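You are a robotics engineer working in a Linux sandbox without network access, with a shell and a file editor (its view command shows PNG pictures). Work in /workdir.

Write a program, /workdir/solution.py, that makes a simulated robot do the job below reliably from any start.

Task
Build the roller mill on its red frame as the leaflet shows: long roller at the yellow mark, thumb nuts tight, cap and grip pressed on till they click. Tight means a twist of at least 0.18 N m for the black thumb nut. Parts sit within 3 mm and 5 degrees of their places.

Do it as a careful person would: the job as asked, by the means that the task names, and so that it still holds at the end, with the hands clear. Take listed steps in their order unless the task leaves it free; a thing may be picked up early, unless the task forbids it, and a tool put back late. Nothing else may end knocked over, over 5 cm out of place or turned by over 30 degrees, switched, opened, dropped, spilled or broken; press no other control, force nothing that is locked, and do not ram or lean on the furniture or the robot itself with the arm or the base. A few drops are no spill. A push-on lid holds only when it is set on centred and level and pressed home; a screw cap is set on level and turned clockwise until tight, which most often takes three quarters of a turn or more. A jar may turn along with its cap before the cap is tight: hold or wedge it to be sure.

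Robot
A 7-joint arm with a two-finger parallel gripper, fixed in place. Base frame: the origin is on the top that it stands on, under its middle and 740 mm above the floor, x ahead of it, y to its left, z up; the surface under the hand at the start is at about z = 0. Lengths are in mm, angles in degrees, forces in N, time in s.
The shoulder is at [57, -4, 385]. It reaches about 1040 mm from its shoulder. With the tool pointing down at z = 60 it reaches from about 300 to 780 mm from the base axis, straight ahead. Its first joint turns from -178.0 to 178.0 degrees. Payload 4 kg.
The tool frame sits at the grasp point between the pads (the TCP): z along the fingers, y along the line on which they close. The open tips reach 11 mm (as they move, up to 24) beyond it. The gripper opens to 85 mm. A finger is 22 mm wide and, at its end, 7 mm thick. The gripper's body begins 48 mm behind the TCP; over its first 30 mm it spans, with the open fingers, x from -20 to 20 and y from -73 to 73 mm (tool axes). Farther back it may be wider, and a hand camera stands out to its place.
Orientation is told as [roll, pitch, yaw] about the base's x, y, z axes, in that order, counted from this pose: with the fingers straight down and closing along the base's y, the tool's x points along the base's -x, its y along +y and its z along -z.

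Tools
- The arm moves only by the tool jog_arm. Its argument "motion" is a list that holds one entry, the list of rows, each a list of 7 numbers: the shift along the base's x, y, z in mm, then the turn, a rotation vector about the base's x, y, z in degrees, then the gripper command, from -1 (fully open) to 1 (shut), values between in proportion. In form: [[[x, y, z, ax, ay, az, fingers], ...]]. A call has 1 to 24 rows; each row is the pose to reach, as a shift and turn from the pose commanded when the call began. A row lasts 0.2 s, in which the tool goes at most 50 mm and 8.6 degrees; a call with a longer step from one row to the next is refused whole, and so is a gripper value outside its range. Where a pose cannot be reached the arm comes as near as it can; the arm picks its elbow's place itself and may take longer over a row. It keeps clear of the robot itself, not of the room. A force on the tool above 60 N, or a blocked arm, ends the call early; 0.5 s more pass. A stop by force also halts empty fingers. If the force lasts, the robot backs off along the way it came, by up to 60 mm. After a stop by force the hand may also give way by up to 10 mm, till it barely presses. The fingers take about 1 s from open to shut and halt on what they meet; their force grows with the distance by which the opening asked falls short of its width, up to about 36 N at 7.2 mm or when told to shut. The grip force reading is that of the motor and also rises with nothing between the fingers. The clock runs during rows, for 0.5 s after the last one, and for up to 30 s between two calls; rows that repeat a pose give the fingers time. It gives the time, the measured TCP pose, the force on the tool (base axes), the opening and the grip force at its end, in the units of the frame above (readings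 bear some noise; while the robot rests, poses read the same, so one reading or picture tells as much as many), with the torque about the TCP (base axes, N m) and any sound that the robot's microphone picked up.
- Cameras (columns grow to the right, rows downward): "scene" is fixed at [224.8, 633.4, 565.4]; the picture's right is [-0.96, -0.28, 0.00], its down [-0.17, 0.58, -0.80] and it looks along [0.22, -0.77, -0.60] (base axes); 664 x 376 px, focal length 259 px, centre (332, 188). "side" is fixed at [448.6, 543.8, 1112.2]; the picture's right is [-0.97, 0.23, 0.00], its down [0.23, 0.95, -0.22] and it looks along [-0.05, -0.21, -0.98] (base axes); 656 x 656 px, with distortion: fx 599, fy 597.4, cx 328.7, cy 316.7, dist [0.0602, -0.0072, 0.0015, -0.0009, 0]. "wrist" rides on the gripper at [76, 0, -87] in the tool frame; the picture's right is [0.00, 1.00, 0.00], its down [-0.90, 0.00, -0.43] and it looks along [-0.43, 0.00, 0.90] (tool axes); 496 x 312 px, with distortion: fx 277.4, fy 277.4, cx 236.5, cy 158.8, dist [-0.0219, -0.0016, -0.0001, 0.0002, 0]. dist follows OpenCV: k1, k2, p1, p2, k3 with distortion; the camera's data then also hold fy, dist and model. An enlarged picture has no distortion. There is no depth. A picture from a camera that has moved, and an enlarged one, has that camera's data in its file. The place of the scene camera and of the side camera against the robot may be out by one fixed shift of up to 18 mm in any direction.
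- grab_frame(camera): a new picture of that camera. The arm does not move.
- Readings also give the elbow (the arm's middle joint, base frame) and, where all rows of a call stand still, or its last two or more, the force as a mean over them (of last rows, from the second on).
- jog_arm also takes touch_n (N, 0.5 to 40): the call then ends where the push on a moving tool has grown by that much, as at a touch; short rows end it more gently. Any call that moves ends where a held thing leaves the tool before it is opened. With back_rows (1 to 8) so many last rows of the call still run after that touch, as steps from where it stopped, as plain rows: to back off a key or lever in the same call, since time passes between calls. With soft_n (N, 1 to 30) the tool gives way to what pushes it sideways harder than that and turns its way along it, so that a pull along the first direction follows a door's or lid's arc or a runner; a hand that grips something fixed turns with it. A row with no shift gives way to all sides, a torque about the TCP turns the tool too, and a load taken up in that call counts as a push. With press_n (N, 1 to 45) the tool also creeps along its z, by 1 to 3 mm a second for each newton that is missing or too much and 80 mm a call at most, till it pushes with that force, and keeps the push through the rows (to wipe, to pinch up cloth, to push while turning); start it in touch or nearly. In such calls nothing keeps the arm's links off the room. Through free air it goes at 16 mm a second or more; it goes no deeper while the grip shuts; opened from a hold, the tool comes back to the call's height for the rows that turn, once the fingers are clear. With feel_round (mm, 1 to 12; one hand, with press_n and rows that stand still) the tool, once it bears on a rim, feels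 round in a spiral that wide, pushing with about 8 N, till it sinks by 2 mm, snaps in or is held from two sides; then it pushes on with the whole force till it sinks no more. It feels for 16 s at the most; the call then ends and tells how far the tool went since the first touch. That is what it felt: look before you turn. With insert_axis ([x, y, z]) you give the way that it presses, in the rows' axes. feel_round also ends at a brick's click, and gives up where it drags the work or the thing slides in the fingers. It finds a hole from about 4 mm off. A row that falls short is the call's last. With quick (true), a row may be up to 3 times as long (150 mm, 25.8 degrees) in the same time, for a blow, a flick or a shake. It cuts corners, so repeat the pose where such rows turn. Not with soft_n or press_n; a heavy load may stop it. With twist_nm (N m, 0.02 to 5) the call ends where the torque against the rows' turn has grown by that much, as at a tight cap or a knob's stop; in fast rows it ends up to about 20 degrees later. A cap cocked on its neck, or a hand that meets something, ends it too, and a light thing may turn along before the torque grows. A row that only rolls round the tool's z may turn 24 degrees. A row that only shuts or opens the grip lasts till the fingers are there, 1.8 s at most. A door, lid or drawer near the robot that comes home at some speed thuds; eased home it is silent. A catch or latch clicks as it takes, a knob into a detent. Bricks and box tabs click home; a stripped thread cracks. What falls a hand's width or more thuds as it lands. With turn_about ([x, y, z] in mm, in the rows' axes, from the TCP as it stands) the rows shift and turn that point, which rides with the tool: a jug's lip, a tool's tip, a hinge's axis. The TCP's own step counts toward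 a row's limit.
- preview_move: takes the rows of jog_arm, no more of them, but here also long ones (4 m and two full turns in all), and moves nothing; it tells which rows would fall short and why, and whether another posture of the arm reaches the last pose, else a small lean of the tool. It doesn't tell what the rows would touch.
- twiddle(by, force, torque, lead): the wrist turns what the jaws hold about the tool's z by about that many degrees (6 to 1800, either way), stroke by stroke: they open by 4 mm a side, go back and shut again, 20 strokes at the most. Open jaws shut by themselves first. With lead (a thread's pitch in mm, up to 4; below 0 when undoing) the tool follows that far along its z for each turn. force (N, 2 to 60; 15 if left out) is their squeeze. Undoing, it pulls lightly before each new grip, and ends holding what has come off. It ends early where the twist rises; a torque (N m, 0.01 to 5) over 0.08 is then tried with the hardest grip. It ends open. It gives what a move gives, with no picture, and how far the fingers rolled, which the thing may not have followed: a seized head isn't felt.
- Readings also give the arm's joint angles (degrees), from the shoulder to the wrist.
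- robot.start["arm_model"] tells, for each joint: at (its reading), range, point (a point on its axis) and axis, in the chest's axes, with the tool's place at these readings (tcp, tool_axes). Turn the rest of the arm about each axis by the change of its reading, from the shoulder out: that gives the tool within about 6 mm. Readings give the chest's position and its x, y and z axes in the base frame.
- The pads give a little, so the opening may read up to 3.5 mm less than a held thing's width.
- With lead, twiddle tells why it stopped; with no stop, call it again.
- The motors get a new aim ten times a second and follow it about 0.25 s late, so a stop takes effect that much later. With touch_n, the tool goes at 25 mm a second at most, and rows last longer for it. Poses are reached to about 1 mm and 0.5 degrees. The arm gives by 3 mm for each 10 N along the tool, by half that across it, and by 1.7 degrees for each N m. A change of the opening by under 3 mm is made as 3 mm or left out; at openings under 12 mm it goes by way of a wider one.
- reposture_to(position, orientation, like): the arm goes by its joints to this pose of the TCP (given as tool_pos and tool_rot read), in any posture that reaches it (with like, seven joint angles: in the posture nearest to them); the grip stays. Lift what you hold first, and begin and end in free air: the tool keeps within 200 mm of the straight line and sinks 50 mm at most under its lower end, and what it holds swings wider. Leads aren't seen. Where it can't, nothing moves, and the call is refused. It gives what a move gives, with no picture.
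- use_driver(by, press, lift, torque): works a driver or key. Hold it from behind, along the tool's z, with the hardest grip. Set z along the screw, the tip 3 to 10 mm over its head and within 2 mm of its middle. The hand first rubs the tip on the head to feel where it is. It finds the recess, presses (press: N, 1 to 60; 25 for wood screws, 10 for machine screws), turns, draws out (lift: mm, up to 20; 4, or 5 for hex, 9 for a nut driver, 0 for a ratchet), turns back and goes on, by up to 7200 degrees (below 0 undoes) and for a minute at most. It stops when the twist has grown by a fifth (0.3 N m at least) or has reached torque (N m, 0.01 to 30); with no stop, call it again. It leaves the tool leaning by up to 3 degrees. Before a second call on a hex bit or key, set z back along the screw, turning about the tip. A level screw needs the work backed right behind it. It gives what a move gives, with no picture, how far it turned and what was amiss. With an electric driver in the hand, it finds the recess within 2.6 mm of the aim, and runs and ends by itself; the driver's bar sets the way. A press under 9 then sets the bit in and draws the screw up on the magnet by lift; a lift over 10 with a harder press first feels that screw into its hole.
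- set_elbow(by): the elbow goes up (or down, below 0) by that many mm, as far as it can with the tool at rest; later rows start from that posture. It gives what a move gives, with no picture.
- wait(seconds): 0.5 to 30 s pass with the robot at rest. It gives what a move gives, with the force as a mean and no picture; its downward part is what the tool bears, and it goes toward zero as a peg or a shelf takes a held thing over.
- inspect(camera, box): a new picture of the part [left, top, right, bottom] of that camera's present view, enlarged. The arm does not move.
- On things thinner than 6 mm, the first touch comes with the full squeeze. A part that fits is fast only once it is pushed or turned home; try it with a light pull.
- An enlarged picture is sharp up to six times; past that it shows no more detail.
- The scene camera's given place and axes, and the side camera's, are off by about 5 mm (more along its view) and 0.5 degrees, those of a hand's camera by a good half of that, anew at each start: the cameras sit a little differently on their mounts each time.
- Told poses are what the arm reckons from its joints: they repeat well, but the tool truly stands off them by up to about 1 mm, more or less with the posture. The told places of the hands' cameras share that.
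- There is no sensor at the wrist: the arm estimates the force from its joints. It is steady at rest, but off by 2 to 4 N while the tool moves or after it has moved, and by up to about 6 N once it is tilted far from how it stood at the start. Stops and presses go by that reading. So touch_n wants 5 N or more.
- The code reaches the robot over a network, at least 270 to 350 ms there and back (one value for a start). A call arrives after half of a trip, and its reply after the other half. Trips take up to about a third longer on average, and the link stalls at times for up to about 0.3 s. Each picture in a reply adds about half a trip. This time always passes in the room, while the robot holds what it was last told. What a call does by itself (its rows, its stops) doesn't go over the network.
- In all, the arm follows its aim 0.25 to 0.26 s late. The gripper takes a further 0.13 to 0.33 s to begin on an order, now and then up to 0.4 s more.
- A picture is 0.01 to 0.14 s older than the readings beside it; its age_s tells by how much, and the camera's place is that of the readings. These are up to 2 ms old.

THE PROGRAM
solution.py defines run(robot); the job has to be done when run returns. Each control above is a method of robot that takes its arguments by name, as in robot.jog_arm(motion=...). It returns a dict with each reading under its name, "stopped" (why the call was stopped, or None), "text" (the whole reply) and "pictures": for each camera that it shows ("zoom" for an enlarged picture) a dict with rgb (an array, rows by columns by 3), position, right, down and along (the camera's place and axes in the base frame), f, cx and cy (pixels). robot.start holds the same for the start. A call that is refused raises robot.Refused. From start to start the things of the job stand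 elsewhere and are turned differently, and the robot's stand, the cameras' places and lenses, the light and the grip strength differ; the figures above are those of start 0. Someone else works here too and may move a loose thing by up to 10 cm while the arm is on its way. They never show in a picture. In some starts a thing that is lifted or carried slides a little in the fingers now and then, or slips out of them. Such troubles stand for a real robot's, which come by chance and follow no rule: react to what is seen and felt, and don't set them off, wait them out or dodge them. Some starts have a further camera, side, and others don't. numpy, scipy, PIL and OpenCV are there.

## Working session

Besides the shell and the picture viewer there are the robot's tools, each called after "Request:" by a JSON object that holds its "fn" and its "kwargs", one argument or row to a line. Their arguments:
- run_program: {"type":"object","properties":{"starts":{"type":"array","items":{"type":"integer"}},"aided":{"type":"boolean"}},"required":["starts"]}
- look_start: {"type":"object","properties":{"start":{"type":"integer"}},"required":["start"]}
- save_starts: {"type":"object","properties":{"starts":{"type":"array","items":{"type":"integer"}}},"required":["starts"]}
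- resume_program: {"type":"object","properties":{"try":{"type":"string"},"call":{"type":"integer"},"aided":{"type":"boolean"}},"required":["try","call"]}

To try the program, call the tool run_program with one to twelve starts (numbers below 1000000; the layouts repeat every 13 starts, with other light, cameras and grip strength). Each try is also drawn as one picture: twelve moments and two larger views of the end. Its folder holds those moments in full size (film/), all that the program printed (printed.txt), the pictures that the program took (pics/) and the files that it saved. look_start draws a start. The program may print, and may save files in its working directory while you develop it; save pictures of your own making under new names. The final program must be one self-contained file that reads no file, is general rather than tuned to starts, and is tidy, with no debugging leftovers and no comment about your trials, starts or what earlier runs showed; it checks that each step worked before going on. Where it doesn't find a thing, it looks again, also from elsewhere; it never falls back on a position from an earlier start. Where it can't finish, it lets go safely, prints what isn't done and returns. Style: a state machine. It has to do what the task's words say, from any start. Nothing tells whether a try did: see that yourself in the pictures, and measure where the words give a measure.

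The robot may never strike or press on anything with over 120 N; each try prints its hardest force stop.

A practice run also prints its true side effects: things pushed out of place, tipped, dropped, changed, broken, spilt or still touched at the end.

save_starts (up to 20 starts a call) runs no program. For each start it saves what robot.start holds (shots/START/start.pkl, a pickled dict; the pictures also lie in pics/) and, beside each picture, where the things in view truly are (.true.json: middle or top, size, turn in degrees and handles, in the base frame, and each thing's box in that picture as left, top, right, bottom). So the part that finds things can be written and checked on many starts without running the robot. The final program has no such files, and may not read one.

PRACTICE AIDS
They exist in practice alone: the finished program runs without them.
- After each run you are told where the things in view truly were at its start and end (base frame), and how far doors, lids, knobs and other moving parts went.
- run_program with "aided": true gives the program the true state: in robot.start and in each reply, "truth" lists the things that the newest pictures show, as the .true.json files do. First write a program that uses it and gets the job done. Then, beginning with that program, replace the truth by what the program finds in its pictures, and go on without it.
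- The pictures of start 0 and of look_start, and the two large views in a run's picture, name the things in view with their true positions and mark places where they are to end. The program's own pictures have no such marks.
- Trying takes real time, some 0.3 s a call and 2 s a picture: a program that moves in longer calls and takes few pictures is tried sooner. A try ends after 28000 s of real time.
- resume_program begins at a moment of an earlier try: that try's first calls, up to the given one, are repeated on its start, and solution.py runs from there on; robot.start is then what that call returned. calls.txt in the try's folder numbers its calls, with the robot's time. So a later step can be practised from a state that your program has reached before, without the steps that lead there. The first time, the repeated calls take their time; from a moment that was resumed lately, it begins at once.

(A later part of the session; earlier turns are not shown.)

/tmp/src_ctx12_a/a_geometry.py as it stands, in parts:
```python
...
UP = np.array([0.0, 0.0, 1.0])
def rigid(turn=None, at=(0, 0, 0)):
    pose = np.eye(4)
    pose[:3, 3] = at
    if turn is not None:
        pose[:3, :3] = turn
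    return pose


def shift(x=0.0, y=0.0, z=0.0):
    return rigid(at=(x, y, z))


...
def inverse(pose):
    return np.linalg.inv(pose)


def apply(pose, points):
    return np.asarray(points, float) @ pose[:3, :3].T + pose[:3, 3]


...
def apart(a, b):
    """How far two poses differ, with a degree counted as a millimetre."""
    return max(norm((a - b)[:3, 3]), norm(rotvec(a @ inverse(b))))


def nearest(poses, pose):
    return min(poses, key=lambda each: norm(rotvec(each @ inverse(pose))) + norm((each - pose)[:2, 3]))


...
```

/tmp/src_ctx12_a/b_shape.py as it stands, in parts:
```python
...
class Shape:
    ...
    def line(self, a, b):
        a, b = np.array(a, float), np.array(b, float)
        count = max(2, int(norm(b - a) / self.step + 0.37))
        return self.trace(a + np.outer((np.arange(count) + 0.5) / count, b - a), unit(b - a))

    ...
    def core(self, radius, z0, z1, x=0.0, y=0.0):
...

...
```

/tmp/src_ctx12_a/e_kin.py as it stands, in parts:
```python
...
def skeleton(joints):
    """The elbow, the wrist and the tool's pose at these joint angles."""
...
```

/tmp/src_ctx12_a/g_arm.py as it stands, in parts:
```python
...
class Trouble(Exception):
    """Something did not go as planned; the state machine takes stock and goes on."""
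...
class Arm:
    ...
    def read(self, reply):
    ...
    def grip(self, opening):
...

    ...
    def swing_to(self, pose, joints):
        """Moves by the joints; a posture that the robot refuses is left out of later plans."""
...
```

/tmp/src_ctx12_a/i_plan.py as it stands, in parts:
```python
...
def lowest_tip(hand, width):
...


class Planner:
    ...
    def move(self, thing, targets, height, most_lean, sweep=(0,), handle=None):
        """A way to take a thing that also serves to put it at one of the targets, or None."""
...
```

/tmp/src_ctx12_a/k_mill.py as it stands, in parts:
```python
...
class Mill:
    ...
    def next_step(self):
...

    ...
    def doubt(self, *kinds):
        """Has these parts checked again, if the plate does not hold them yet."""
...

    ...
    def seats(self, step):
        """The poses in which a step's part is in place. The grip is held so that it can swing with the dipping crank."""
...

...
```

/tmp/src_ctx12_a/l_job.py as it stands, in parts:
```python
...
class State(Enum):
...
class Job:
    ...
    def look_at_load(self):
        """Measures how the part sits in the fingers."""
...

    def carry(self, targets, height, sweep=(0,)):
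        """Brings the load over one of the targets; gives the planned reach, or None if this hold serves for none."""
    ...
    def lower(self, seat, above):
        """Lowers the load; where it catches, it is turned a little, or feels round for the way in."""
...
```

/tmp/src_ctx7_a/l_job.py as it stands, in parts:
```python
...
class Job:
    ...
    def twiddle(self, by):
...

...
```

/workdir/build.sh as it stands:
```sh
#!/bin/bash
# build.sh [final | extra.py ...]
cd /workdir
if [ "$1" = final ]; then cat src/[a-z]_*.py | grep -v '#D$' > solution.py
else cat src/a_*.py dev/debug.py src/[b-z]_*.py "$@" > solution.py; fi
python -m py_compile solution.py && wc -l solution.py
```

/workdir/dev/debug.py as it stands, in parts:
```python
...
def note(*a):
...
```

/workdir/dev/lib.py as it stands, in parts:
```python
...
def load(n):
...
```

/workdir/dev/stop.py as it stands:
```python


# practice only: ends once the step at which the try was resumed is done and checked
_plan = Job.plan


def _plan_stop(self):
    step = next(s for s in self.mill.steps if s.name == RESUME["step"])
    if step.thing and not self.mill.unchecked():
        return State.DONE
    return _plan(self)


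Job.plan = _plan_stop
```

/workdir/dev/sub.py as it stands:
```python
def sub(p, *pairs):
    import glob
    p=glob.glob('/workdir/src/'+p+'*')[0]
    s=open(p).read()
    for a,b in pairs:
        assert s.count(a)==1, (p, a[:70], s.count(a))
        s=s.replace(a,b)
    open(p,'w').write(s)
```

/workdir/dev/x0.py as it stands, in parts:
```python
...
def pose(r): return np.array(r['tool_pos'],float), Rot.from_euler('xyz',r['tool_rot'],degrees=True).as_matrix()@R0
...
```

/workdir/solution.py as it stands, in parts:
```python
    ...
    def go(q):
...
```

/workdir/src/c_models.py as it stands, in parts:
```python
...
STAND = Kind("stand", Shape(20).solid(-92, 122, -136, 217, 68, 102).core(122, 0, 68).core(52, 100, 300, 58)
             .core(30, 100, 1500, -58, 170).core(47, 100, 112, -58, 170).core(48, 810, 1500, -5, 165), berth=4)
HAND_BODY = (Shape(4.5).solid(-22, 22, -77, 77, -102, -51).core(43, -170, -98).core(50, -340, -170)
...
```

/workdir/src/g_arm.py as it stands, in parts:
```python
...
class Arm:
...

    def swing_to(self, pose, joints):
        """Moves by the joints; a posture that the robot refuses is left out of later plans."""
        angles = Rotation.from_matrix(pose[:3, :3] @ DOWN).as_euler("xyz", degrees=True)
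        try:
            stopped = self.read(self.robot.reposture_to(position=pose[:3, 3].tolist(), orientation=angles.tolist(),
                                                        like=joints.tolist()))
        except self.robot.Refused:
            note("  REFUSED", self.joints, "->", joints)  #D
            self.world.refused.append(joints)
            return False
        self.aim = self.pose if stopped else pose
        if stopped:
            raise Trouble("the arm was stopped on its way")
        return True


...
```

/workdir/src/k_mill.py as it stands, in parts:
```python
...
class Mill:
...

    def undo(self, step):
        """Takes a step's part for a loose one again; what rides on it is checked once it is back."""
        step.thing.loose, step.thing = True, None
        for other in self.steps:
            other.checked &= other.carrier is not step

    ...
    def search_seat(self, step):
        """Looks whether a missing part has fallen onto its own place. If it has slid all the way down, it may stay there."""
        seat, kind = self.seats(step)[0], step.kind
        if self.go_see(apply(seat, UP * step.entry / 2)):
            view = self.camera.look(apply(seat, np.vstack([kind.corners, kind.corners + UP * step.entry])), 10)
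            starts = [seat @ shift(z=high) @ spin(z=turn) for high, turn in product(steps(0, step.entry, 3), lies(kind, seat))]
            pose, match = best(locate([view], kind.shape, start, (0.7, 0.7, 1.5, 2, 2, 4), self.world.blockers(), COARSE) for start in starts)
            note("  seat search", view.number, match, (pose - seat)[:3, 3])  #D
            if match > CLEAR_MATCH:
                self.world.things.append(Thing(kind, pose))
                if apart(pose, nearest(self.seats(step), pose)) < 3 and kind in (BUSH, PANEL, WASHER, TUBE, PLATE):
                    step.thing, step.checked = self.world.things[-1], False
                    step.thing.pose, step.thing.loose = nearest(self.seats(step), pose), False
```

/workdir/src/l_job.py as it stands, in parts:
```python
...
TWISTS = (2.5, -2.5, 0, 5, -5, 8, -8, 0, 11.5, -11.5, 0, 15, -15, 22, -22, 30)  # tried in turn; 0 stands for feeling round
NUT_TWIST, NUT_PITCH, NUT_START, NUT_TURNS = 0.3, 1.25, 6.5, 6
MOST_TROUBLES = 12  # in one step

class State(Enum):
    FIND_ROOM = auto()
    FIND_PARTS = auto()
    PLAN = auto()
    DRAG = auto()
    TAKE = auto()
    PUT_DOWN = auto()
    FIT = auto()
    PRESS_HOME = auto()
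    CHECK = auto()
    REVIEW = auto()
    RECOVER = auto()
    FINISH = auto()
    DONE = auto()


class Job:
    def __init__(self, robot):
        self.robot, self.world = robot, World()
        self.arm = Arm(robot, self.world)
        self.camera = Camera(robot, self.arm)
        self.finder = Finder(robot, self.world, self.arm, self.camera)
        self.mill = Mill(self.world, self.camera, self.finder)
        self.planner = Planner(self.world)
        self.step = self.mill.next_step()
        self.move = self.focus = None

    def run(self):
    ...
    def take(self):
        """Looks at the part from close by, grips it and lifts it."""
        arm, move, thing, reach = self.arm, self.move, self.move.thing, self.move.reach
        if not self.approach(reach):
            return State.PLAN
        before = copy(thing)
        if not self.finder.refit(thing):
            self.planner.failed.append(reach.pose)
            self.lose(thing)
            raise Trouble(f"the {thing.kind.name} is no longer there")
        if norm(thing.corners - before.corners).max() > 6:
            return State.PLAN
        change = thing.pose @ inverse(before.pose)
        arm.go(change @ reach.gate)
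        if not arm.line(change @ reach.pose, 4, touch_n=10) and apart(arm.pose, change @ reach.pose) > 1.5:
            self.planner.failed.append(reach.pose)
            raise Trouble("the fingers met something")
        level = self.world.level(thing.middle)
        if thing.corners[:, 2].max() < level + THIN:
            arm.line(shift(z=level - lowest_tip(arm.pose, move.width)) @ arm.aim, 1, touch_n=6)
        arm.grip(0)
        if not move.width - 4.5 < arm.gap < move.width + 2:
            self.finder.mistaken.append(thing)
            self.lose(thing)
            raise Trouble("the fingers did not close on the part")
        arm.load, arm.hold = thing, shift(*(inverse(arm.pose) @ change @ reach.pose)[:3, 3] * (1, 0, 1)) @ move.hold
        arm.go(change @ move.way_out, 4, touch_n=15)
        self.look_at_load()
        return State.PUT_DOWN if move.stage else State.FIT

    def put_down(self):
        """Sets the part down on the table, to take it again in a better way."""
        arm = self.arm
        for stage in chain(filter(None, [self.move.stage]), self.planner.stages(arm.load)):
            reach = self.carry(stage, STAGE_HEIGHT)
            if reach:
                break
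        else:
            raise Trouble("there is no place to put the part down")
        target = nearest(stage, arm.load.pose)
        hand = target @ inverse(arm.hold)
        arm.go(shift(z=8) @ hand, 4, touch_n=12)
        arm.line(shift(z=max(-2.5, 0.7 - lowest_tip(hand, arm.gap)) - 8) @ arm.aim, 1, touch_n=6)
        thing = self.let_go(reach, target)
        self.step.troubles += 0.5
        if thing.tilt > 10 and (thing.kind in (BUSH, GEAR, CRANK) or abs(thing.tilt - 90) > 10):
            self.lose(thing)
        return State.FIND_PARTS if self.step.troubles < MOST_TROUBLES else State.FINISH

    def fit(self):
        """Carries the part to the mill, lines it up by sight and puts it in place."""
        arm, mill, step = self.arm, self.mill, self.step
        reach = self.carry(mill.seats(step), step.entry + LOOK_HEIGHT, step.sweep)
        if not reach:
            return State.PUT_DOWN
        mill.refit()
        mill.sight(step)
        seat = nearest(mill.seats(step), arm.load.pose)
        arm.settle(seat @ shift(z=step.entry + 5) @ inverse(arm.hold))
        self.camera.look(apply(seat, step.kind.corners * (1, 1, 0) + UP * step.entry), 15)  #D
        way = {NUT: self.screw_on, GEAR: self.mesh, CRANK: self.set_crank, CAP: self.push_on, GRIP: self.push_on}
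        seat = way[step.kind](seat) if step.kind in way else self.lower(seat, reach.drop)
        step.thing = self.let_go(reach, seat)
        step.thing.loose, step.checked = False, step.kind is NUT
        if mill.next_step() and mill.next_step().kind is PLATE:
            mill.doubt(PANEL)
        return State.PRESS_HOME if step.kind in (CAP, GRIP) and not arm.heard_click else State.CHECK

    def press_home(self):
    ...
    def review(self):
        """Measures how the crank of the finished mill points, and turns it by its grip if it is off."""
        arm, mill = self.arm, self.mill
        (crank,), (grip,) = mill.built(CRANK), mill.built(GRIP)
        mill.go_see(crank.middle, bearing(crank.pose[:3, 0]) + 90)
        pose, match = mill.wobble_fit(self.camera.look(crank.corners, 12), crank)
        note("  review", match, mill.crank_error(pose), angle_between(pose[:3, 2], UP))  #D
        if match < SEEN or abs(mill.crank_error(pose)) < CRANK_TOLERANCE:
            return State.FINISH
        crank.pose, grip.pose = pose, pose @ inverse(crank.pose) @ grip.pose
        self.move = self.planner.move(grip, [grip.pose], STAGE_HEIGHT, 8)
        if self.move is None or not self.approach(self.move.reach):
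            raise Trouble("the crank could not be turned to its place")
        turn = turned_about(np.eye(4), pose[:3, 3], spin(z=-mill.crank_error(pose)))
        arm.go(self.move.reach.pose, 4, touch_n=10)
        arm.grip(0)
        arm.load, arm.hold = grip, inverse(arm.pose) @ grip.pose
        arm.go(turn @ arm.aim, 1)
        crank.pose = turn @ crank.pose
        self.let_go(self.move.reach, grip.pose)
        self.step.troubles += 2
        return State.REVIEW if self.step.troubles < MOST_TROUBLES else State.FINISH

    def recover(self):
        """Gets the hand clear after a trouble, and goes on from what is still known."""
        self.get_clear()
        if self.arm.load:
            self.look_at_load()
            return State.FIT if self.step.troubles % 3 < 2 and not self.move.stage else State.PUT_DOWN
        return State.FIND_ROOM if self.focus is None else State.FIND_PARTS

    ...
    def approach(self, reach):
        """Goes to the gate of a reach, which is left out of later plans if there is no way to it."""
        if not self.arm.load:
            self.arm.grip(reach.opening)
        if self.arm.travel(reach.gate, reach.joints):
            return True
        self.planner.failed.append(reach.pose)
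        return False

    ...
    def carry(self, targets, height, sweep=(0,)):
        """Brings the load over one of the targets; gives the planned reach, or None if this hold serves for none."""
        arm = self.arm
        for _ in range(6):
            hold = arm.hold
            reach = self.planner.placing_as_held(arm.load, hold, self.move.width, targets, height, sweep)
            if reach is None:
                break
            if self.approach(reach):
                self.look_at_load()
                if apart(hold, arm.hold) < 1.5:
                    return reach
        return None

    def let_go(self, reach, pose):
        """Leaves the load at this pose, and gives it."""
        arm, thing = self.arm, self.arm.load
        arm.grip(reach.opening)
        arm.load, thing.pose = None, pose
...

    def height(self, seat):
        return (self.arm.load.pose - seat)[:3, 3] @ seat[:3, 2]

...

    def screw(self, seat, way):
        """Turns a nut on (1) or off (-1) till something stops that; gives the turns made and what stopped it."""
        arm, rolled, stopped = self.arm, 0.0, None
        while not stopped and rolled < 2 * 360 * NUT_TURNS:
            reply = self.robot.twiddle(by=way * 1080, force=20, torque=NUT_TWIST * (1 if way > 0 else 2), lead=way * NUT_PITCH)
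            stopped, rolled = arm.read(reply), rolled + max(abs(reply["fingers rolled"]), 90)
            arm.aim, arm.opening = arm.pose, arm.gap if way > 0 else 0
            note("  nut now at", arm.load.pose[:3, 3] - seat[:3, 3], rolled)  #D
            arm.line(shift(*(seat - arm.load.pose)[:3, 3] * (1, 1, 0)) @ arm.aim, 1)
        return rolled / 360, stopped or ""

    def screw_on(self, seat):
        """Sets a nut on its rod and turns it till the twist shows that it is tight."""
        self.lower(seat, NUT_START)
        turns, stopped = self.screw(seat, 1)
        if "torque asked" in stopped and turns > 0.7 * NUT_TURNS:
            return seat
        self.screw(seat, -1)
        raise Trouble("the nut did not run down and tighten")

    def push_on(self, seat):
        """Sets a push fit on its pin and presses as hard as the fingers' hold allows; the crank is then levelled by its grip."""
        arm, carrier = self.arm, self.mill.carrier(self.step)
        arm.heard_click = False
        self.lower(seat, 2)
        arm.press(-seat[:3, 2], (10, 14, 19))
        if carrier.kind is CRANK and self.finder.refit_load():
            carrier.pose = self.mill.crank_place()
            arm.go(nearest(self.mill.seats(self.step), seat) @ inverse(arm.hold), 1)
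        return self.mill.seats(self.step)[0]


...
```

```bash
cd /workdir && cat > /tmp/e1.py <<'EOF'
exec(open('dev/sub.py').read())
sub('g_', ('''    def swing_to(self, pose, joints):
        """Moves by the joints; a posture that the robot refuses is left out of later plans."""''',
'''    def swing_to(self, pose, joints, splits=2):
        """Moves by the joints, in shorter legs if the robot refuses; a posture that it still refuses is left out of later plans."""'''),
('''            self.world.refused.append(joints)
            return False
''','''            if splits and abs(joints - self.joints)[:6].max() > 20:
                halfway = (self.joints + joints) / 2
                return self.swing_to(skeleton(halfway)[2], halfway, splits - 1) and self.swing_to(pose, joints, splits - 1)
            self.world.refused.append(joints)
            return False
'''))
sub('c_', ('.core(48, 810, 1500, -5, 165)', '.core(70, 810, 1500, -5, 165)'))
sub('l_', 
('''NUT_TWIST, NUT_PITCH, NUT_START, NUT_TURNS = 0.3, 1.25, 6.5, 6
''','''NUT_TWIST, NUT_PITCH = 0.3, 1.25
NUT_START = 6.5  # how far above its seat a nut's thread takes
NUT_RIM = 4.0  # how far above its underside the fingertips are set to turn it
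'''),
('''    PRESS_HOME = auto()
''','''    SCREW = auto()
    PRESS_HOME = auto()
'''),
('''        self.move = self.focus = None
''','''        self.move = self.reach = self.focus = None
'''),
('''        arm.go(change @ move.way_out, 4, touch_n=15)
''','''        if thing.kind is NUT and apart(thing.pose, self.seat()) < NUT_START + 2:
            return State.SCREW
        arm.go(change @ move.way_out, 4, touch_n=15)
'''),
('''            reach = self.carry(stage, STAGE_HEIGHT)
            if reach:
                break
''','''            if self.carry(stage, STAGE_HEIGHT):
                break
'''),
('''        thing = self.let_go(reach, target)
''','''        thing = self.let_go(target)
'''),
('''        reach = self.carry(mill.seats(step), step.entry + LOOK_HEIGHT, step.sweep)
        if not reach:
            return State.PUT_DOWN
''','''        if not self.carry(mill.seats(step), step.entry + LOOK_HEIGHT, step.sweep):
            return State.PUT_DOWN
'''),
('''        seat = nearest(mill.seats(step), arm.load.pose)
        arm.settle''','''        seat = self.seat()
        arm.settle'''),
('''        way = {NUT: self.screw_on, GEAR: self.mesh, CRANK: self.set_crank, CAP: self.push_on, GRIP: self.push_on}
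        seat = way[step.kind](seat) if step.kind in way else self.lower(seat, reach.drop)
        step.thing = self.let_go(reach, seat)
        step.thing.loose, step.checked = False, step.kind is NUT
        if mill.next_step() and mill.next_step().kind is PLATE:
            mill.doubt(PANEL)
        return State.PRESS_HOME if step.kind in (CAP, GRIP) and not arm.heard_click else State.CHECK
''','''        if step.kind is NUT:
            self.lower(seat, NUT_START)
            return State.SCREW
        way = {GEAR: self.mesh, CRANK: self.set_crank, CAP: self.push_on, GRIP: self.push_on}
        seat = way[step.kind](seat) if step.kind in way else self.lower(seat, self.reach.drop)
        mill.put_in(step, self.let_go(seat))
        return State.PRESS_HOME if step.kind in (CAP, GRIP) and not arm.heard_click else State.CHECK

    def screw(self):
        """Turns the nut that sits on its rod till the twist shows that it is tight, or takes it off again if it jams."""
        seat = self.seat()
        to_go = min(self.height(seat), NUT_START) / NUT_PITCH
        turns, stopped = self.turn_nut(seat, 1)
        if "torque asked" not in stopped or turns < to_go - 1:
            self.turn_nut(seat, -1)
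            raise Trouble("the nut did not run down and tighten")
        self.mill.put_in(self.step, self.let_go(seat))
        return State.PLAN
'''),
('''        self.let_go(self.move.reach, grip.pose)
''','''        self.let_go(grip.pose)
'''),
('''        if self.arm.load:
            self.look_at_load()
''','''        if self.arm.load:
            self.planner.failed, self.world.refused = [], []
            self.look_at_load()
'''),
('''        if not self.arm.load:
            self.arm.grip(reach.opening)
''','''        self.reach = reach
        if not self.arm.load:
            self.arm.grip(reach.opening)
'''),
('''        """Brings the load over one of the targets; gives the planned reach, or None if this hold serves for none."""''',
'''        """Brings the load over one of the targets; tells whether this hold serves for one."""'''),
('''                if apart(hold, arm.hold) < 1.5:
                    return reach
        return None

    def let_go(self, reach, pose):
        """Leaves the load at this pose, and gives it."""
        arm, thing = self.arm, self.arm.load
''','''                if apart(hold, arm.hold) < 1.5:
                    return True
        return False

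    def let_go(self, pose):
        """Leaves the load at this pose, and gives it."""
        arm, thing, reach = self.arm, self.arm.load, self.reach
'''),
('''    def height(self, seat):
''','''    def seat(self):
        return nearest(self.mill.seats(self.step), self.arm.load.pose)

    def height(self, seat):
'''),
('''    def screw(self, seat, way):
        """Turns a nut on (1) or off (-1) till something stops that; gives the turns made and what stopped it."""
        arm, rolled, stopped = self.arm, 0.0, None
        while not stopped and rolled < 2 * 360 * NUT_TURNS:
            reply = self.robot.twiddle(by=way * 1080, force=20, torque=NUT_TWIST * (1 if way > 0 else 2), lead=way * NUT_PITCH)
            stopped, rolled = arm.read(reply), rolled + max(abs(reply["fingers rolled"]), 90)
            arm.aim, arm.opening = arm.pose, arm.gap if way > 0 else 0
            note("  nut now at", arm.load.pose[:3, 3] - seat[:3, 3], rolled)  #D
            arm.line(shift(*(seat - arm.load.pose)[:3, 3] * (1, 1, 0)) @ arm.aim, 1)
        return rolled / 360, stopped or ""

    def screw_on(self, seat):
        """Sets a nut on its rod and turns it till the twist shows that it is tight."""
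        self.lower(seat, NUT_START)
        turns, stopped = self.screw(seat, 1)
        if "torque asked" in stopped and turns > 0.7 * NUT_TURNS:
            return seat
        self.screw(seat, -1)
        raise Trouble("the nut did not run down and tighten")
''','''    def turn_nut(self, seat, way):
        """Turns a nut on (1) or off (-1) till something stops that; gives the turns made and what stopped it."""
        arm, width, start, turns = self.arm, self.move.width, self.height(seat), 0.0
        while turns * NUT_PITCH < 2 * NUT_START:
            reply = self.robot.twiddle(by=way * 1080, force=20, torque=NUT_TWIST * (1 if way > 0 else 2), lead=way * NUT_PITCH)
            stopped, turns = arm.read(reply), turns + max(abs(reply["fingers rolled"]) / 360, 0.25)
            arm.aim, arm.opening = arm.pose, arm.gap if arm.gap > width + 4 else 0
            note("  nut now at", arm.load.pose[:3, 3] - seat[:3, 3], turns * 360, "tips", lowest_tip(arm.pose, width) - seat[2, 3])  #D
            if stopped:
                return turns, stopped
            nut = apply(seat, UP * np.clip(start - way * turns * NUT_PITCH, 0, NUT_START))
            arm.hold = rigid(arm.hold[:3, :3], UP * (tip(width) + NUT_RIM))
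            arm.line(shift(*nut - apply(arm.pose, arm.hold[:3, 3])) @ arm.aim, 1, touch_n=TOUCH)
        return turns, ""
'''),
('''            arm.go(nearest(self.mill.seats(self.step), seat) @ inverse(arm.hold), 1)
''','''            arm.go(nearest(self.mill.seats(self.step), seat) @ inverse(arm.hold), 1)
'''),
)
sub('k_', ('''    def undo(self, step):
''','''    def put_in(self, step, thing):
        """Takes a thing for a step's part. It has yet to be checked by sight, and so have the panels before the plate goes on."""
        step.thing, step.checked, thing.loose = thing, step.kind is NUT, False
        if self.next_step() and self.next_step().kind is PLATE:
            self.doubt(PANEL)

    def undo(self, step):
'''),
('''                    step.thing, step.checked = self.world.things[-1], False
                    step.thing.pose, step.thing.loose = nearest(self.seats(step), pose), False
''','''                    self.put_in(step, self.world.things[-1])
                    step.thing.pose = nearest(self.seats(step), pose)
'''))
EOF
python /tmp/e1.py && grep -n "def rigid" -A6 src/a_* && grep -n "def apply" -A4 src/a_* && python dev/res.py 38_74 87 dev/stop.py
```

```text
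22:def rigid(turn=None, at=(0, 0, 0)):
23-    pose = np.eye(4)
24-    pose[:3, 3] = at
25-    if turn is not None:
26-        pose[:3, :3] = turn
27-    return pose
28-
47:def apply(pose, points):
48-    return np.asarray(points, float) @ pose[:3, :3].T + pose[:3, 3]
49-
50-
51-def rotvec(pose):
2551 solution.py
try 038_start74 call 827 PLAN thumb nut at the other side
```

Request:
{"fn": "resume_program", "kwargs": {
  "try": "038_start74",
  "call": 827
}}

```text
start 74: the program ran to its end; ended at 2321 s after 10 calls; force stops 0; side effects: none; picture: runs/040_start74/film.png
truly, at the start (base frame, mm): bronze bush middle [469.0, 25.0, 9.0], turned -119.0 degrees; bronze bush middle [602.0, 24.0, 9.0], turned 139.0 degrees; long drive roller middle [559.0, -35.0, 69.0], turned 7.0 degrees; roller washer middle [736.0, 259.0, 39.0], turned 179.0 degrees; spacer tube middle [791.0, 258.0, 65.0], turned 179.0 degrees; cheek panel middle [790.0, 143.0, 65.0], turned 179.0 degrees; roller gear middle [381.0, 294.0, 10.0], turned 136.0 degrees; bronze bush middle [457.0, 231.0, 9.0], turned -175.0 degrees; bronze bush middle [392.0, 25.0, 9.0], turned -110.0 degrees; short idler roller middle [519.0, 33.0, 16.0], turned -179.0 degrees; roller washer middle [736.0, 204.0, 39.0], turned 179.0 degrees; spacer tube middle [791.0, 203.0, 65.0], turned 179.0 degrees; cheek panel middle [740.0, 144.0, 65.0], turned 179.0 degrees; roller gear middle [192.0, 241.0, 10.0], turned -110.0 degrees; bearing plate middle [230.0, -14.0, 6.0], turned -176.0 degrees; crank arm middle [150.0, 132.0, 18.0], turned -135.0 degrees
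truly, at the end (base frame, mm): 
Not done: gear on the long roller, gear on the short roller, crank, grip, cap
```

```bash
cd /workdir && cut -c1-220 runs/040_start74/log.txt | tail -25
```

```text
[1034]    read 2256.4 [328.5 117.2 260.6] F [ 1.   1.1 -0.6] gap 85.1  3.75 times; it has an f, cx and cy of its own
[1034] STATE PLAN bush at the marked side
[1034]   plan thumb nut [323.2  119.02 124.32] tilt 1.33 lean 1.33 direct Care(wary=6, room=0.8, air=18.0, drops=(0, 1))
[1034] STATE TAKE thumb nut at the other side
[1035]    read 2259.2 [328.5 117.2 260.6] F [ 1.   1.1 -0.7] gap 41.6  
[1035]   travel 1 legs to [324.71 118.52 193.03] [ 23.18  20.39   0.   131.37  -1.81  29.24  -6.65] []
[1036]    read 2261.3 [324.6 118.6 192.6] F [ 0.1 -0.8  0.7] gap 41.6  
[1036]    read 2262.7 [324.9 118.6 193. ] F [ 0.1 -0.7  0.7] gap 41.6  
[1037]   upended 0.24 as it is 0.55
[1037]   refit 0 thumb nut match 0.55 by [-0.5   0.24 -0.  ] [-0.    0.    0.19]
[1037]    read 2264.4 [324.8 118.6 192.9] F [ 0.1 -0.5  0.5] gap 41.6  
[1038]    read 2267.8 [322.7 118.3 144.6] F [0.8 0.6 0.6] gap 41.6  
[1040]    read 2270.1 [323.  119.1 145.3] F [0.6 0.7 0. ] gap 27.9  
[1040] STATE SCREW thumb nut at the other side
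[1070]    read 2315.4 [323.9 120.5 144.7] F [-0.8  0.8 -0.2] gap 41.6 the twist at the wrist rose to the torque asked for fingers rolled: 516.0 | strokes: 5
[1070]   nut now at [-0.04  2.02 -0.32] 516.0 tips 4.42
[1071]    read 2317.1 [323.9 120.5 144.7] F [-0.8  0.8 -0.2] gap 41.6  
[1072]    read 2320.6 [324.6 120.5 192.9] F [ 0.8  0.  -1.9] gap 41.6  
[1072] STATE PLAN thumb nut at the other side
```

```bash
cd /workdir && cat dev/stop.py > /tmp/undo.py && cat >> /tmp/undo.py <<'EOF'

_screw = Job.screw
_once = []
def _screw2(self):
    if not _once:
        _once.append(1)
        seat = self.seat()
        note("ON", self.turn_nut(seat, 1))
        note("OFF", self.turn_nut(seat, -1))
        raise Trouble("forced")
    return _screw(self)
Job.screw = _screw2
EOF
python dev/res.py 38_74 82 /tmp/undo.py
```

```text
2563 solution.py
try 038_start74 call 725 PLAN thumb nut at the other side
```

Request:
{"fn": "resume_program", "kwargs": {
  "try": "038_start74",
  "call": 725
}}

```text
start 74: the program ran to its end; ended at 2414 s after 63 calls; force stops 0; side effects: none; picture: runs/041_start74/film.png
truly, at the start (base frame, mm): bronze bush middle [469.0, 25.0, 9.0], turned -119.0 degrees; bronze bush middle [602.0, 24.0, 9.0], turned 139.0 degrees; long drive roller middle [559.0, -35.0, 69.0], turned 7.0 degrees; roller washer middle [736.0, 259.0, 39.0], turned 179.0 degrees; spacer tube middle [791.0, 258.0, 65.0], turned 179.0 degrees; cheek panel middle [790.0, 143.0, 65.0], turned 179.0 degrees; roller gear middle [381.0, 294.0, 10.0], turned 136.0 degrees; bronze bush middle [457.0, 231.0, 9.0], turned -175.0 degrees; bronze bush middle [392.0, 25.0, 9.0], turned -110.0 degrees; short idler roller middle [519.0, 33.0, 16.0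], turned -179.0 degrees; roller washer middle [736.0, 204.0, 39.0], turned 179.0 degrees; spacer tube middle [791.0, 203.0, 65.0], turned 179.0 degrees; cheek panel middle [740.0, 144.0, 65.0], turned 179.0 degrees; roller gear middle [192.0, 241.0, 10.0], turned -110.0 degrees; bearing plate middle [230.0, -14.0, 6.0], turned -176.0 degrees; crank arm middle [150.0, 132.0, 18.0], turned -135.0 degrees
truly, at the end (base frame, mm): 
thumb nut at the other side: forced
Not done: gear on the long roller, gear on the short roller, crank, grip, cap
```

```bash
cd /workdir && d=$(ls -d runs/* | tail -1); echo $d; grep -n "" $d/log.txt | sed -n '/STATE SCREW/,$p' | cut -c1-200 | grep -v "settle\|travel" | head -70
```

```text
runs/041_start74
33:[823] STATE SCREW thumb nut at the other side
34:[858]    read 1862.4 [323.3 119.7 153. ] F [1.5 1.2 1.3] gap 41.6  fingers rolled: 910.0 | strokes: 6
35:[858]   nut now at [1.71 0.57 4.4 ] 910.0 tips 13.38
36:[859]    read 1864.6 [323.8 117.9 146.7] F [-0.1 -0.1  0.4] gap 41.6  
37:[888]    read 1926.2 [323.  120.7 145.9] F [ 0.6  1.2 -0.8] gap 41.6  fingers rolled: 720.0 | strokes: 5
38:[888]   nut now at [0.19 1.82 2.65] 1630.0 tips 6.51
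39:[888]    read 1927.7 [322.1 118.4 144.3] F [0.4 0.2 0.4] gap 41.6  
40:[922]    read 1982.6 [323.1 120.1 142. ] F [1.2 0.5 0.2] gap 41.2 the twist at the wrist rose to the torque asked for fingers rolled: 501.0 | strokes: 5
41:[922]   nut now at [ 0.42  1.09 -1.25] 2131.0 tips 2.64
42:[922] ON (5.919444444444444, 'the twist at the wrist rose to the torque asked for')
43:[959]    read 2046.1 [323.7 118.8 144.9] F [ 1.1  2.  -0.6] gap 41.2  fingers rolled: -850.0 | strokes: 5
44:[959]   nut now at [ 0.85 -0.05  1.65] 850.0 tips 5.51
45:[960]    read 2047.1 [323.7 118.8 144.9] F [ 1.   2.1 -0.6] gap 41.2  
46:[1005]    read 2122.3 [324.  119.2 147. ] F [-0.3 -0.6 -0.8] gap 41.2  fingers rolled: -830.0 | strokes: 6
47:[1005]   nut now at [0.76 0.36 3.75] 1680.0 tips 7.52
48:[1006]    read 2123.5 [323.1 118.5 147.9] F [ 0.4 -1.  -0.8] gap 41.2  
49:[1039]    read 2175.7 [323.5 119.9 154.7] F [ 0.6 -0.4 -1.6] gap 27.2 it has come off its thread and is still held fingers rolled: -540.0 | strokes: 4
50:[1039]   nut now at [ 0.17  0.79 11.45] 2220.0 tips 15.22
51:[1039] OFF (6.166666666666666, 'it has come off its thread and is still held')
52:[1039] TROUBLE forced 
53:[1039] STATE RECOVER thumb nut at the other side
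54:[1041]    read 2177.1 [323.4 119.9 154.6] F [ 0.6 -0.5 -1.6] gap 27.2  
55:[1042]    read 2178.9 [324.2 119.9 173. ] F [ 1.   0.2 -2.5] gap 27.2  
56:[1044]    read 2180.2 [324.  119.9 172.7] F [ 0.9  0.1 -2.4] gap 27.2  
57:[1045]   load poor 6 0.53
58:[1049]   load 6 thumb nut match 0.57 by [-0.53 -0.01 -0.19] [-0.11 -0.35  0.  ] gap 27.2 F -2.4
59:[1049] STATE FIT thumb nut at the other side
61:[1055]    read 2190.9 [268.8  94.6 160.3] F [-0.6 -0.4  0.1] gap 27.2  
62:[1059]    read 2196.6 [324.2 118.9 191.6] F [-0.8 -0.6  0.2] gap 27.2  
63:[1060]    read 2197.9 [324.  118.8 191.5] F [-0.8 -0.6  0.2] gap 27.2  
64:[1061]   load poor 8 0.54
65:[1064]   load 8 thumb nut match 0.64 by [-0.28 -0.    0.4 ] [-0.09 -2.82 -0.01] gap 27.2 F 0.2
67:[1069]    read 2204.9 [293.5 105.6 175.3] F [-1.2  0.8 -0.1] gap 27.2  
68:[1072]    read 2207.5 [323.2 118.9 191.4] F [ 0.   0.4 -1.6] gap 27.2  
69:[1073]    read 2208.8 [323.1 118.9 191.4] F [ 0.   0.4 -1.7] gap 27.2  
70:[1074]   load 10 thumb nut match 0.56 by [ 0.03 -0.01 -0.08] [ 0.23 -0.2   0.04] gap 27.2 F -1.7
71:[1075]   mill 11 match 0.32 off home [ 0.7   0.74 -0.16] -0.01
72:[1075]   sight 12 frame match 0.5 by [ 0.03 -0.27  0.  ] -0.0
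73:[1078]    read 2213.3 [322.8 119.6 158.6] F [ 1.  -0.9  0. ] gap 27.2  
74:[1079]    read 2214.6 [323.1 119.7 158.8] F [ 1. -1.  0.] gap 27.2  
76:[1081]    read 2216.1 [324.  119.1 158.5] F [ 1.7 -0.8  0.3] gap 27.2  
77:[1082]    read 2217.4 [323.9 118.9 158.5] F [ 1.7 -0.8  0.3] gap 27.2  
79:[1083]    read 2218.9 [323.  118.  158.7] F [ 1.7 -0.9  0.1] gap 27.2  
80:[1084]    read 2220.2 [323.  118.2 158.6] F [ 1.7 -0.9  0.1] gap 27.2  
81:[1087]    read 2222.8 [323.4 118.3 150. ] F [ 1.7 -1.5  0.9] gap 27.2  
82:[1087]   lowered to [ 0.11 -0.8   6.62] above 6.5 F [ 1.7 -1.5  0.9]
83:[1087] STATE SCREW thumb nut at the other side
84:[1134]    read 2290.8 [323.1 119.7 146.1] F [1.2 1.2 0.1] gap 40.9  fingers rolled: 1020.0 | strokes: 6
85:[1134]   nut now at [1.03 1.34 2.75] 1020.0 tips 5.98
86:[1135]    read 2292.2 [322.9 117.7 146.1] F [0.6 0.9 0.9] gap 40.9  
87:[1180]    read 2353.3 [322.9 119.6 143.7] F [-0.4  0.  -0.7] gap 40.9  fingers rolled: 720.0 | strokes: 5
88:[1180]   nut now at [0.1  1.81 0.51] 1740.0 tips 3.67
89:[1181]    read 2354.6 [322.5 117.7 143.9] F [-0.1  1.6 -1.2] gap 40.9  
90:[1218]    read 2408.4 [322.8 118.9 141.9] F [ 1.1  0.  -0.7] gap 40.5 the twist at the wrist rose to the torque asked for fingers rolled: 425.0 | strokes: 5
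91:[1218]   nut now at [-0.04  1.31 -1.28] 2165.0 tips 1.69
92:[1219]    read 2410.1 [322.8 118.8 141.8] F [ 1.  -0.1 -0.7] gap 37.6  
93:[1221]    read 2413.5 [323.  118.6 191.4] F [ 0.5  0.7 -1.4] gap 37.6  
94:[1221] STATE PLAN thumb nut at the other side
```

```bash
cd /workdir && cat > /tmp/e2.py <<'EOF'
exec(open('dev/sub.py').read())
sub('l_', ('NUT_RIM = 4.0 ', 'NUT_RIM = 6.0 '),
('''            nut = apply(seat, UP * np.clip(start - way * turns * NUT_PITCH, 0, NUT_START))
            arm.hold = rigid(arm.hold[:3, :3], UP * (tip(width) + NUT_RIM))
            arm.line(shift(*nut - apply(arm.pose, arm.hold[:3, 3])) @ arm.aim, 1, touch_n=TOUCH)
''','''            rim = seat[2, 3] + np.clip(start - way * turns * NUT_PITCH, 0, NUT_START) + NUT_RIM
            arm.hold = rigid(arm.hold[:3, :3], UP * (tip(width) + NUT_RIM))
            arm.line(shift(z=rim - lowest_tip(arm.pose, width)) @ arm.aim, 1, touch_n=TOUCH)
'''))
EOF
python /tmp/e2.py && ./build.sh && export OMP_NUM_THREADS=1 && ls runs | grep 038 | tr '\n' ' ' && (time timeout 550 python dev/p1.py 38_65,38_72) 2>&1 | tail -30
```

```text
2535 solution.py
038_start64 038_start65 038_start66 038_start67 038_start68 038_start69 038_start70 038_start71 038_start72 038_start73 038_start74 038_start75 == start 65
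upper bush on the short  bush [415.  63.   9.] 180 stage lean 22 -> 68 drop 2.5 wary 1 9s legs 2 3
upper bush on the short  bush [567.  60.  10.] 73 stage lean 20 -> 52 drop 0 wary 1 1s legs 3 3
gear on the short roller gear [149.  96.  10.] 0 stage lean 38 -> 38 drop 0 wary 1 2s legs 1 2
crank                    crank [-126.  187.   18.] 0 stage lean 8 -> 8 drop 0 wary 3 14s legs 3(3s) 4
grip                     grip [ 77. 291.  11.] 90 stage lean 15 -> 15 drop 0 wary 1 13s legs 1 1
grip                     grip [247. 340.  11.] 90 stage lean 15 -> 75 drop 0 wary 1 3s legs 2 3
cap                      cap [381. 233.   7.] 0 stage lean 15 -> 15 drop 0 wary 1 2s legs 2 1
== start 72
bush at the other side   bush [774. 460.   9.] 0  lean 30 -> 30 drop 4 wary 2 2s legs 2 2
upper bush on the long r bush [365. 372.   9.] 180 stage lean 23 -> 68 drop 4 wary 1 9s legs 2 2(2s)
upper bush on the long r bush [611. 152.  10.] 73 stage lean 20 -> 52 drop 0 wary 1 0s legs 3 3
upper bush on the short roller DRAG [537. 294.   9.] 180 [-40.    69.28   0.  ] 5s 2
upper bush on the short  bush [497. 363.   9.] 180 stage lean 22 -> 68 drop 4 wary 1 9s legs 1 3(3s)
upper bush on the short  bush [611. 152.  10.] 73 stage lean 20 -> 52 drop 0 wary 1 0s legs 3 3
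grip                     grip [-128.  350.   11.] 90 stage lean 15 -> 75 drop 4 wary 3 4s legs 1 2

real	2m20.016s
user	2m15.179s
sys	0m3.483s
```

```bash
cd /workdir && grep -n "identify\|second look\|found\|STATE\|TROUBLE" runs/038_start75/log.txt | grep -n -i "plate" | cut -c1-230 | head -30; cat dev/ov2.py; cat dev/z4.py | head -60
```

```text
13:53:[265]   identify 28 [403.46  94.32  10.  ] [('bearing plate', 0, 0.43), ('bearing plate', 0, 0.2), ('bearing plate', 90, 0.04), ('bush', 90, 0.02), ('grip', 90, 0.0)]
14:54:[278]   identify 30 [369.13  95.43  10.  ] [('bearing plate', 0, 0.43), ('bearing plate', 0, 0.15), ('bearing plate', 90, 0.11), ('bush', 90, 0.02), ('grip', 90, -0.01)]
20:70:[334]   second look 30 34 bearing plate [374.82 120.28  28.01] tilt 90.0 score 0.0 from 0.43
21:74:[352]   second look 28 35 bearing plate [363.82 120.86  27.98] tilt 90.0 score 0.02 from 0.43
25:87:[414]   identify 39 [344.54 108.62  10.  ] [('bush', 73, 0.42), ('bearing plate', 0, 0.35), ('bush', 90, 0.19), ('bush', 90, 0.18), ('bush', 73, 0.06)]
29:91:[434]   identify 44 [403.08  96.05  10.  ] [('bush', 73, 0.02), ('bearing plate', 0, 0.0), ('bearing plate', 90, 0.0), ('bearing plate', 90, 0.0), ('bush', 73, -0.01)]
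30:92:[440]   identify 46 [368.28  97.57  10.  ] [('bush', 73, 0.03), ('bearing plate', 0, 0.0), ('bearing plate', 0, 0.0), ('bearing plate', 90, 0.0), ('bush', 90, -0.01)]
31:93:[447]   identify 48 [452.3   94.03  10.  ] [('grip', 90, 0.08), ('bush', 73, 0.06), ('grip', 0, 0.01), ('bearing plate', 0, 0.0), ('bearing plate', 0, 0.0)]
40:119:[581]   identify 64 [403.41  96.51  10.  ] [('bearing plate', 0, 0.0), ('bearing plate', 0, 0.0), ('bearing plate', 90, 0.0), ('bush', 73, -0.01), ('grip', 90, -0.01)]
41:120:[585]   identify 66 [369.28  98.13  10.  ] [('bearing plate', 0, 0.0), ('bearing plate', 0, 0.0), ('bearing plate', 90, 0.0), ('bush', 73, -0.01), ('bush', 73, -0.01)]
42:121:[590]   identify 67 [452.59  94.79  10.  ] [('bush', 73, 0.06), ('grip', 90, 0.03), ('bush', 180, 0.0), ('bearing plate', 0, 0.0), ('bearing plate', 90, 0.0)]
50:141:[684]   identify 81 [390.06  97.28  10.  ] [('bush', 90, 0.25), ('bearing plate', 0, 0.18), ('bush', 90, 0.18), ('bearing plate', 90, 0.11), ('bush', 73, 0.06)]
52:143:[696]   identify 86 [369.08  96.35  10.  ] [('bearing plate', 0, 0.23), ('bearing plate', 0, 0.15), ('bearing plate', 90, 0.06), ('bush', 73, 0.03), ('grip', 90, -0.01)]
53:144:[701]   identify 88 [403.27  95.06  10.  ] [('bearing plate', 0, 0.22), ('bearing plate', 0, 0.14), ('bearing plate', 90, 0.05), ('bush', 73, 0.01), ('grip', 180, -0.01)]
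60:160:[745]   identify 99 [389.03  96.17  10.  ] [('bearing plate', 0, 0.44), ('bearing plate', 0, 0.41), ('bush', 90, 0.22), ('bearing plate', 90, 0.09), ('grip', 90, 0.05)]
63:163:[767]   identify 105 [403.19  94.76  10.  ] [('bearing plate', 0, 0.53), ('bearing plate', 0, 0.52), ('bearing plate', 90, 0.16), ('bush', 90, 0.04), ('bush', 90, 0.02)]
64:164:[774]   identify 107 [369.1   96.61  10.  ] [('bearing plate', 0, 0.52), ('bearing plate', 0, 0.52), ('bearing plate', 90, 0.15), ('bush', 90, 0.04), ('grip', 90, 0.04)]
76:197:[888]   identify 127 [370.74  96.12  10.  ] [('bearing plate', 0, 0.13), ('bearing plate', 0, 0.04), ('bearing plate', 90, 0.0), ('bush', 73, -0.0), ('grip', 90, -0.01)]
82:218:[939]   identify 136 [385.37  95.74  10.  ] [('bearing plate', 0, 0.75), ('bearing plate', 0, 0.63), ('grip', 90, 0.04), ('grip', 90, 0.03), ('bearing plate', 90, 0.0)]
83:223:[950]   identify 138 [-41.56 339.53  10.  ] [('grip', 90, 0.48), ('grip', 90, 0.29), ('grip', 180, 0.08), ('bearing plate', 0, 0.0), ('bearing plate', 90, 0.0)]
86:241:[994]   identify 149 [401.28  93.82  10.  ] [('bearing plate', 0, 0.79), ('bearing plate', 0, 0.79), ('grip', 90, 0.03), ('grip', 0, 0.02), ('bearing plate', 90, 0.0)]
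87:242:[999]   identify 150 [449.65  86.03  10.  ] [('grip', 90, 0.16), ('grip', 90, 0.12), ('grip', 0, 0.06), ('bearing plate', 0, 0.0), ('bearing plate', 90, 0.0)]
95:279:[1111]   identify 169 [402.01  96.49  10.  ] [('grip', 90, 0.05), ('grip', 90, 0.04), ('grip', 90, 0.03), ('bearing plate', 0, 0.0), ('bearing plate', 90, 0.0)]
96:280:[1116]   identify 171 [367.42  97.86  10.  ] [('grip', 90, 0.05), ('grip', 90, 0.04), ('grip', 90, 0.03), ('bearing plate', 0, 0.0), ('bearing plate', 90, 0.0)]
97:281:[1121]   identify 173 [451.67  94.01  10.  ] [('grip', 90, 0.08), ('grip', 90, 0.07), ('grip', 180, 0.03), ('bearing plate', 0, 0.0), ('bearing plate', 90, 0.0)]
99:296:[1190]   identify 178 [300.27 190.16  23.98] [('grip', 90, 0.37), ('bearing plate', 90, 0.35), ('crank', 90, 0.29), ('grip', 90, 0.24), ('long roller', 90, 0.12)]
100:297:[1207]   identify 180 [300.35 250.16  24.  ] [('grip', 90, 0.44), ('crank', 90, 0.29), ('bearing plate', 0, 0.22), ('grip', 180, 0.17), ('long roller', 90, 0.15)]
101:298:[1224]   identify 183 [360.27 190.09  23.99] [('bearing plate', 0, 0.53), ('grip', 90, 0.31), ('grip', 90, 0.19), ('crank', 90, 0.16), ('crank', 90, 0.14)]
102:299:[1240]   identify 185 [360.35 250.09  24.01] [('bearing plate', 0, 0.53), ('bearing plate', 90, 0.5), ('grip', 90, 0.39), ('bearing plate', 0, 0.3), ('crank', 90, 0.29)]
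103:300:[1261]   identify 187 [420.27 190.02  23.99] [('bearing plate', 0, 0.52), ('grip', 90, 0.35), ('bearing plate', 0, 0.28), ('grip', 90, 0.22), ('crank', 90, 0.15)]
# overlay of the state as it was just after the picture had been used (that of the next picture, moved with the hand for a load)
exec(open('dev/lib.py').read())
V=load(sys.argv[1]); idx=eval(sys.argv[2]); ims=[]; sc=float(sys.argv[4]) if len(sys.argv)>4 else 1
for i in idx:
    if i>=len(V): continue
    v=V[i]; n=V[min(i+1,len(V)-1)]; w=world_of(n)
    if n.d['load']:
        t=min(w.things,key=lambda t:norm((t.pose-n.d['hand']@n.d['hold']).ravel()))
        t.pose=v.d['hand']@n.d['hold']
    im=cv2.resize(bgr(v),None,fx=sc,fy=sc,interpolation=cv2.INTER_CUBIC if sc>1 else cv2.INTER_AREA)
    if len(sys.argv)<=5:
        for t in w.things:
            if t.kind is not STAND: draw(v,t.kind.shape,t.pose,sc,im,(0,255,0),w.blockers(t))
    ims.append(label(im,v.number))
mont(ims,'view/a.png',int(sys.argv[3]))
# matches of gear, plate, crank on the views of refit / load / check, at the state after them
exec(open('dev/lib.py').read())
import re,collections
R=collections.defaultdict(list)
for n in sys.argv[1].split(','):
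    V=load(n)
    for l in open(rundir(n)+'/log.txt'):
        m=re.search(r'  (refit|load|check) (\d+) (gear|bearing plate|crank) match ([\d.]+)',l)
        if not m or float(m[4])<0.4: continue
        i=int(m[2]); v=V[i]; nx=V[min(i+1,len(V)-1)]; w=world_of(v if m[1]=='refit' else nx); k=KINDS[m[3]]
        if m[1]=='load' and not nx.d['load']: continue
        t=min(w.all(k),key=lambda t:norm(v.project(t.middle)[0]-v.size/2)) if m[1]!='load' else min(w.all(k),key=lambda t:norm((t.pose-nx.d['hand']@nx.d['hold']).ravel()))
        if m[1]=='load': t.pose=v.d['hand']@nx.d['hold']
        p,ma=locate([v],k.shape,t.pose,(1,1,0.3,0,0,2),w.blockers(t),COARSE)
        R[m[3],m[1]].append((float(m[4]),ma,norm((p-t.pose)[:3,3])))
for k,a in R.items(): a=np.array(a); print(k,len(a),'was',a[:,0].mean().round(2),'now',a[:,1].mean().round(2),'min',a[:,1].min().round(2),'moved',a[:,2].mean().round(2),a[:,2].max().round(2))
```

```bash
cd /workdir && export OMP_NUM_THREADS=1 && grep -h "  plan" runs/038_start65/log.txt | grep -v direct | cut -c1-150; python dev/ov2.py 38_75 "[28,30,34,44,99,107]" 3 1 raw
```

```text
[2739]   plan bush [415.3   62.74   8.92] tilt 180.0 lean 22.5 stage Care(wary=6, room=0.8, air=18.0, drops=(0, 1, 2.5, 4))
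[2789]   plan bush [563.91  57.66   9.92] tilt 73.0 lean 20.5 stage Care(wary=6, room=0.8, air=18.0, drops=(0, 1, 2.5, 4))
[3310]   plan gear [149.43  96.4    9.83] tilt 0.0 lean 37.5 stage Care(wary=6, room=0.8, air=18.0, drops=(0, 1, 2.5, 4))
[3336]   plan gear [180.48  62.87   9.9 ] tilt 0.0 lean 37.5 stage Care(wary=6, room=0.8, air=18.0, drops=(0, 1, 2.5, 4))
[3436]   plan crank [-126.03  186.54   17.87] tilt 0.0 lean 7.5 stage Care(wary=0.0, room=0.8, air=7, drops=(0, 1, 2.5, 4))
[3528]   plan grip [ 76.98 290.87  10.87] tilt 90.0 lean 15.0 stage Care(wary=6, room=0.8, air=18.0, drops=(0, 1, 2.5, 4))
[3561]   plan grip [246.87 339.79  11.05] tilt 90.0 lean 15.0 stage Care(wary=6, room=0.8, air=18.0, drops=(0, 1, 2.5, 4))
[3730]   plan cap [380.56 232.74   6.7 ] tilt 0.0 lean 45.0 stage Care(wary=6, room=0.8, air=18.0, drops=(0, 1, 2.5, 4))
```

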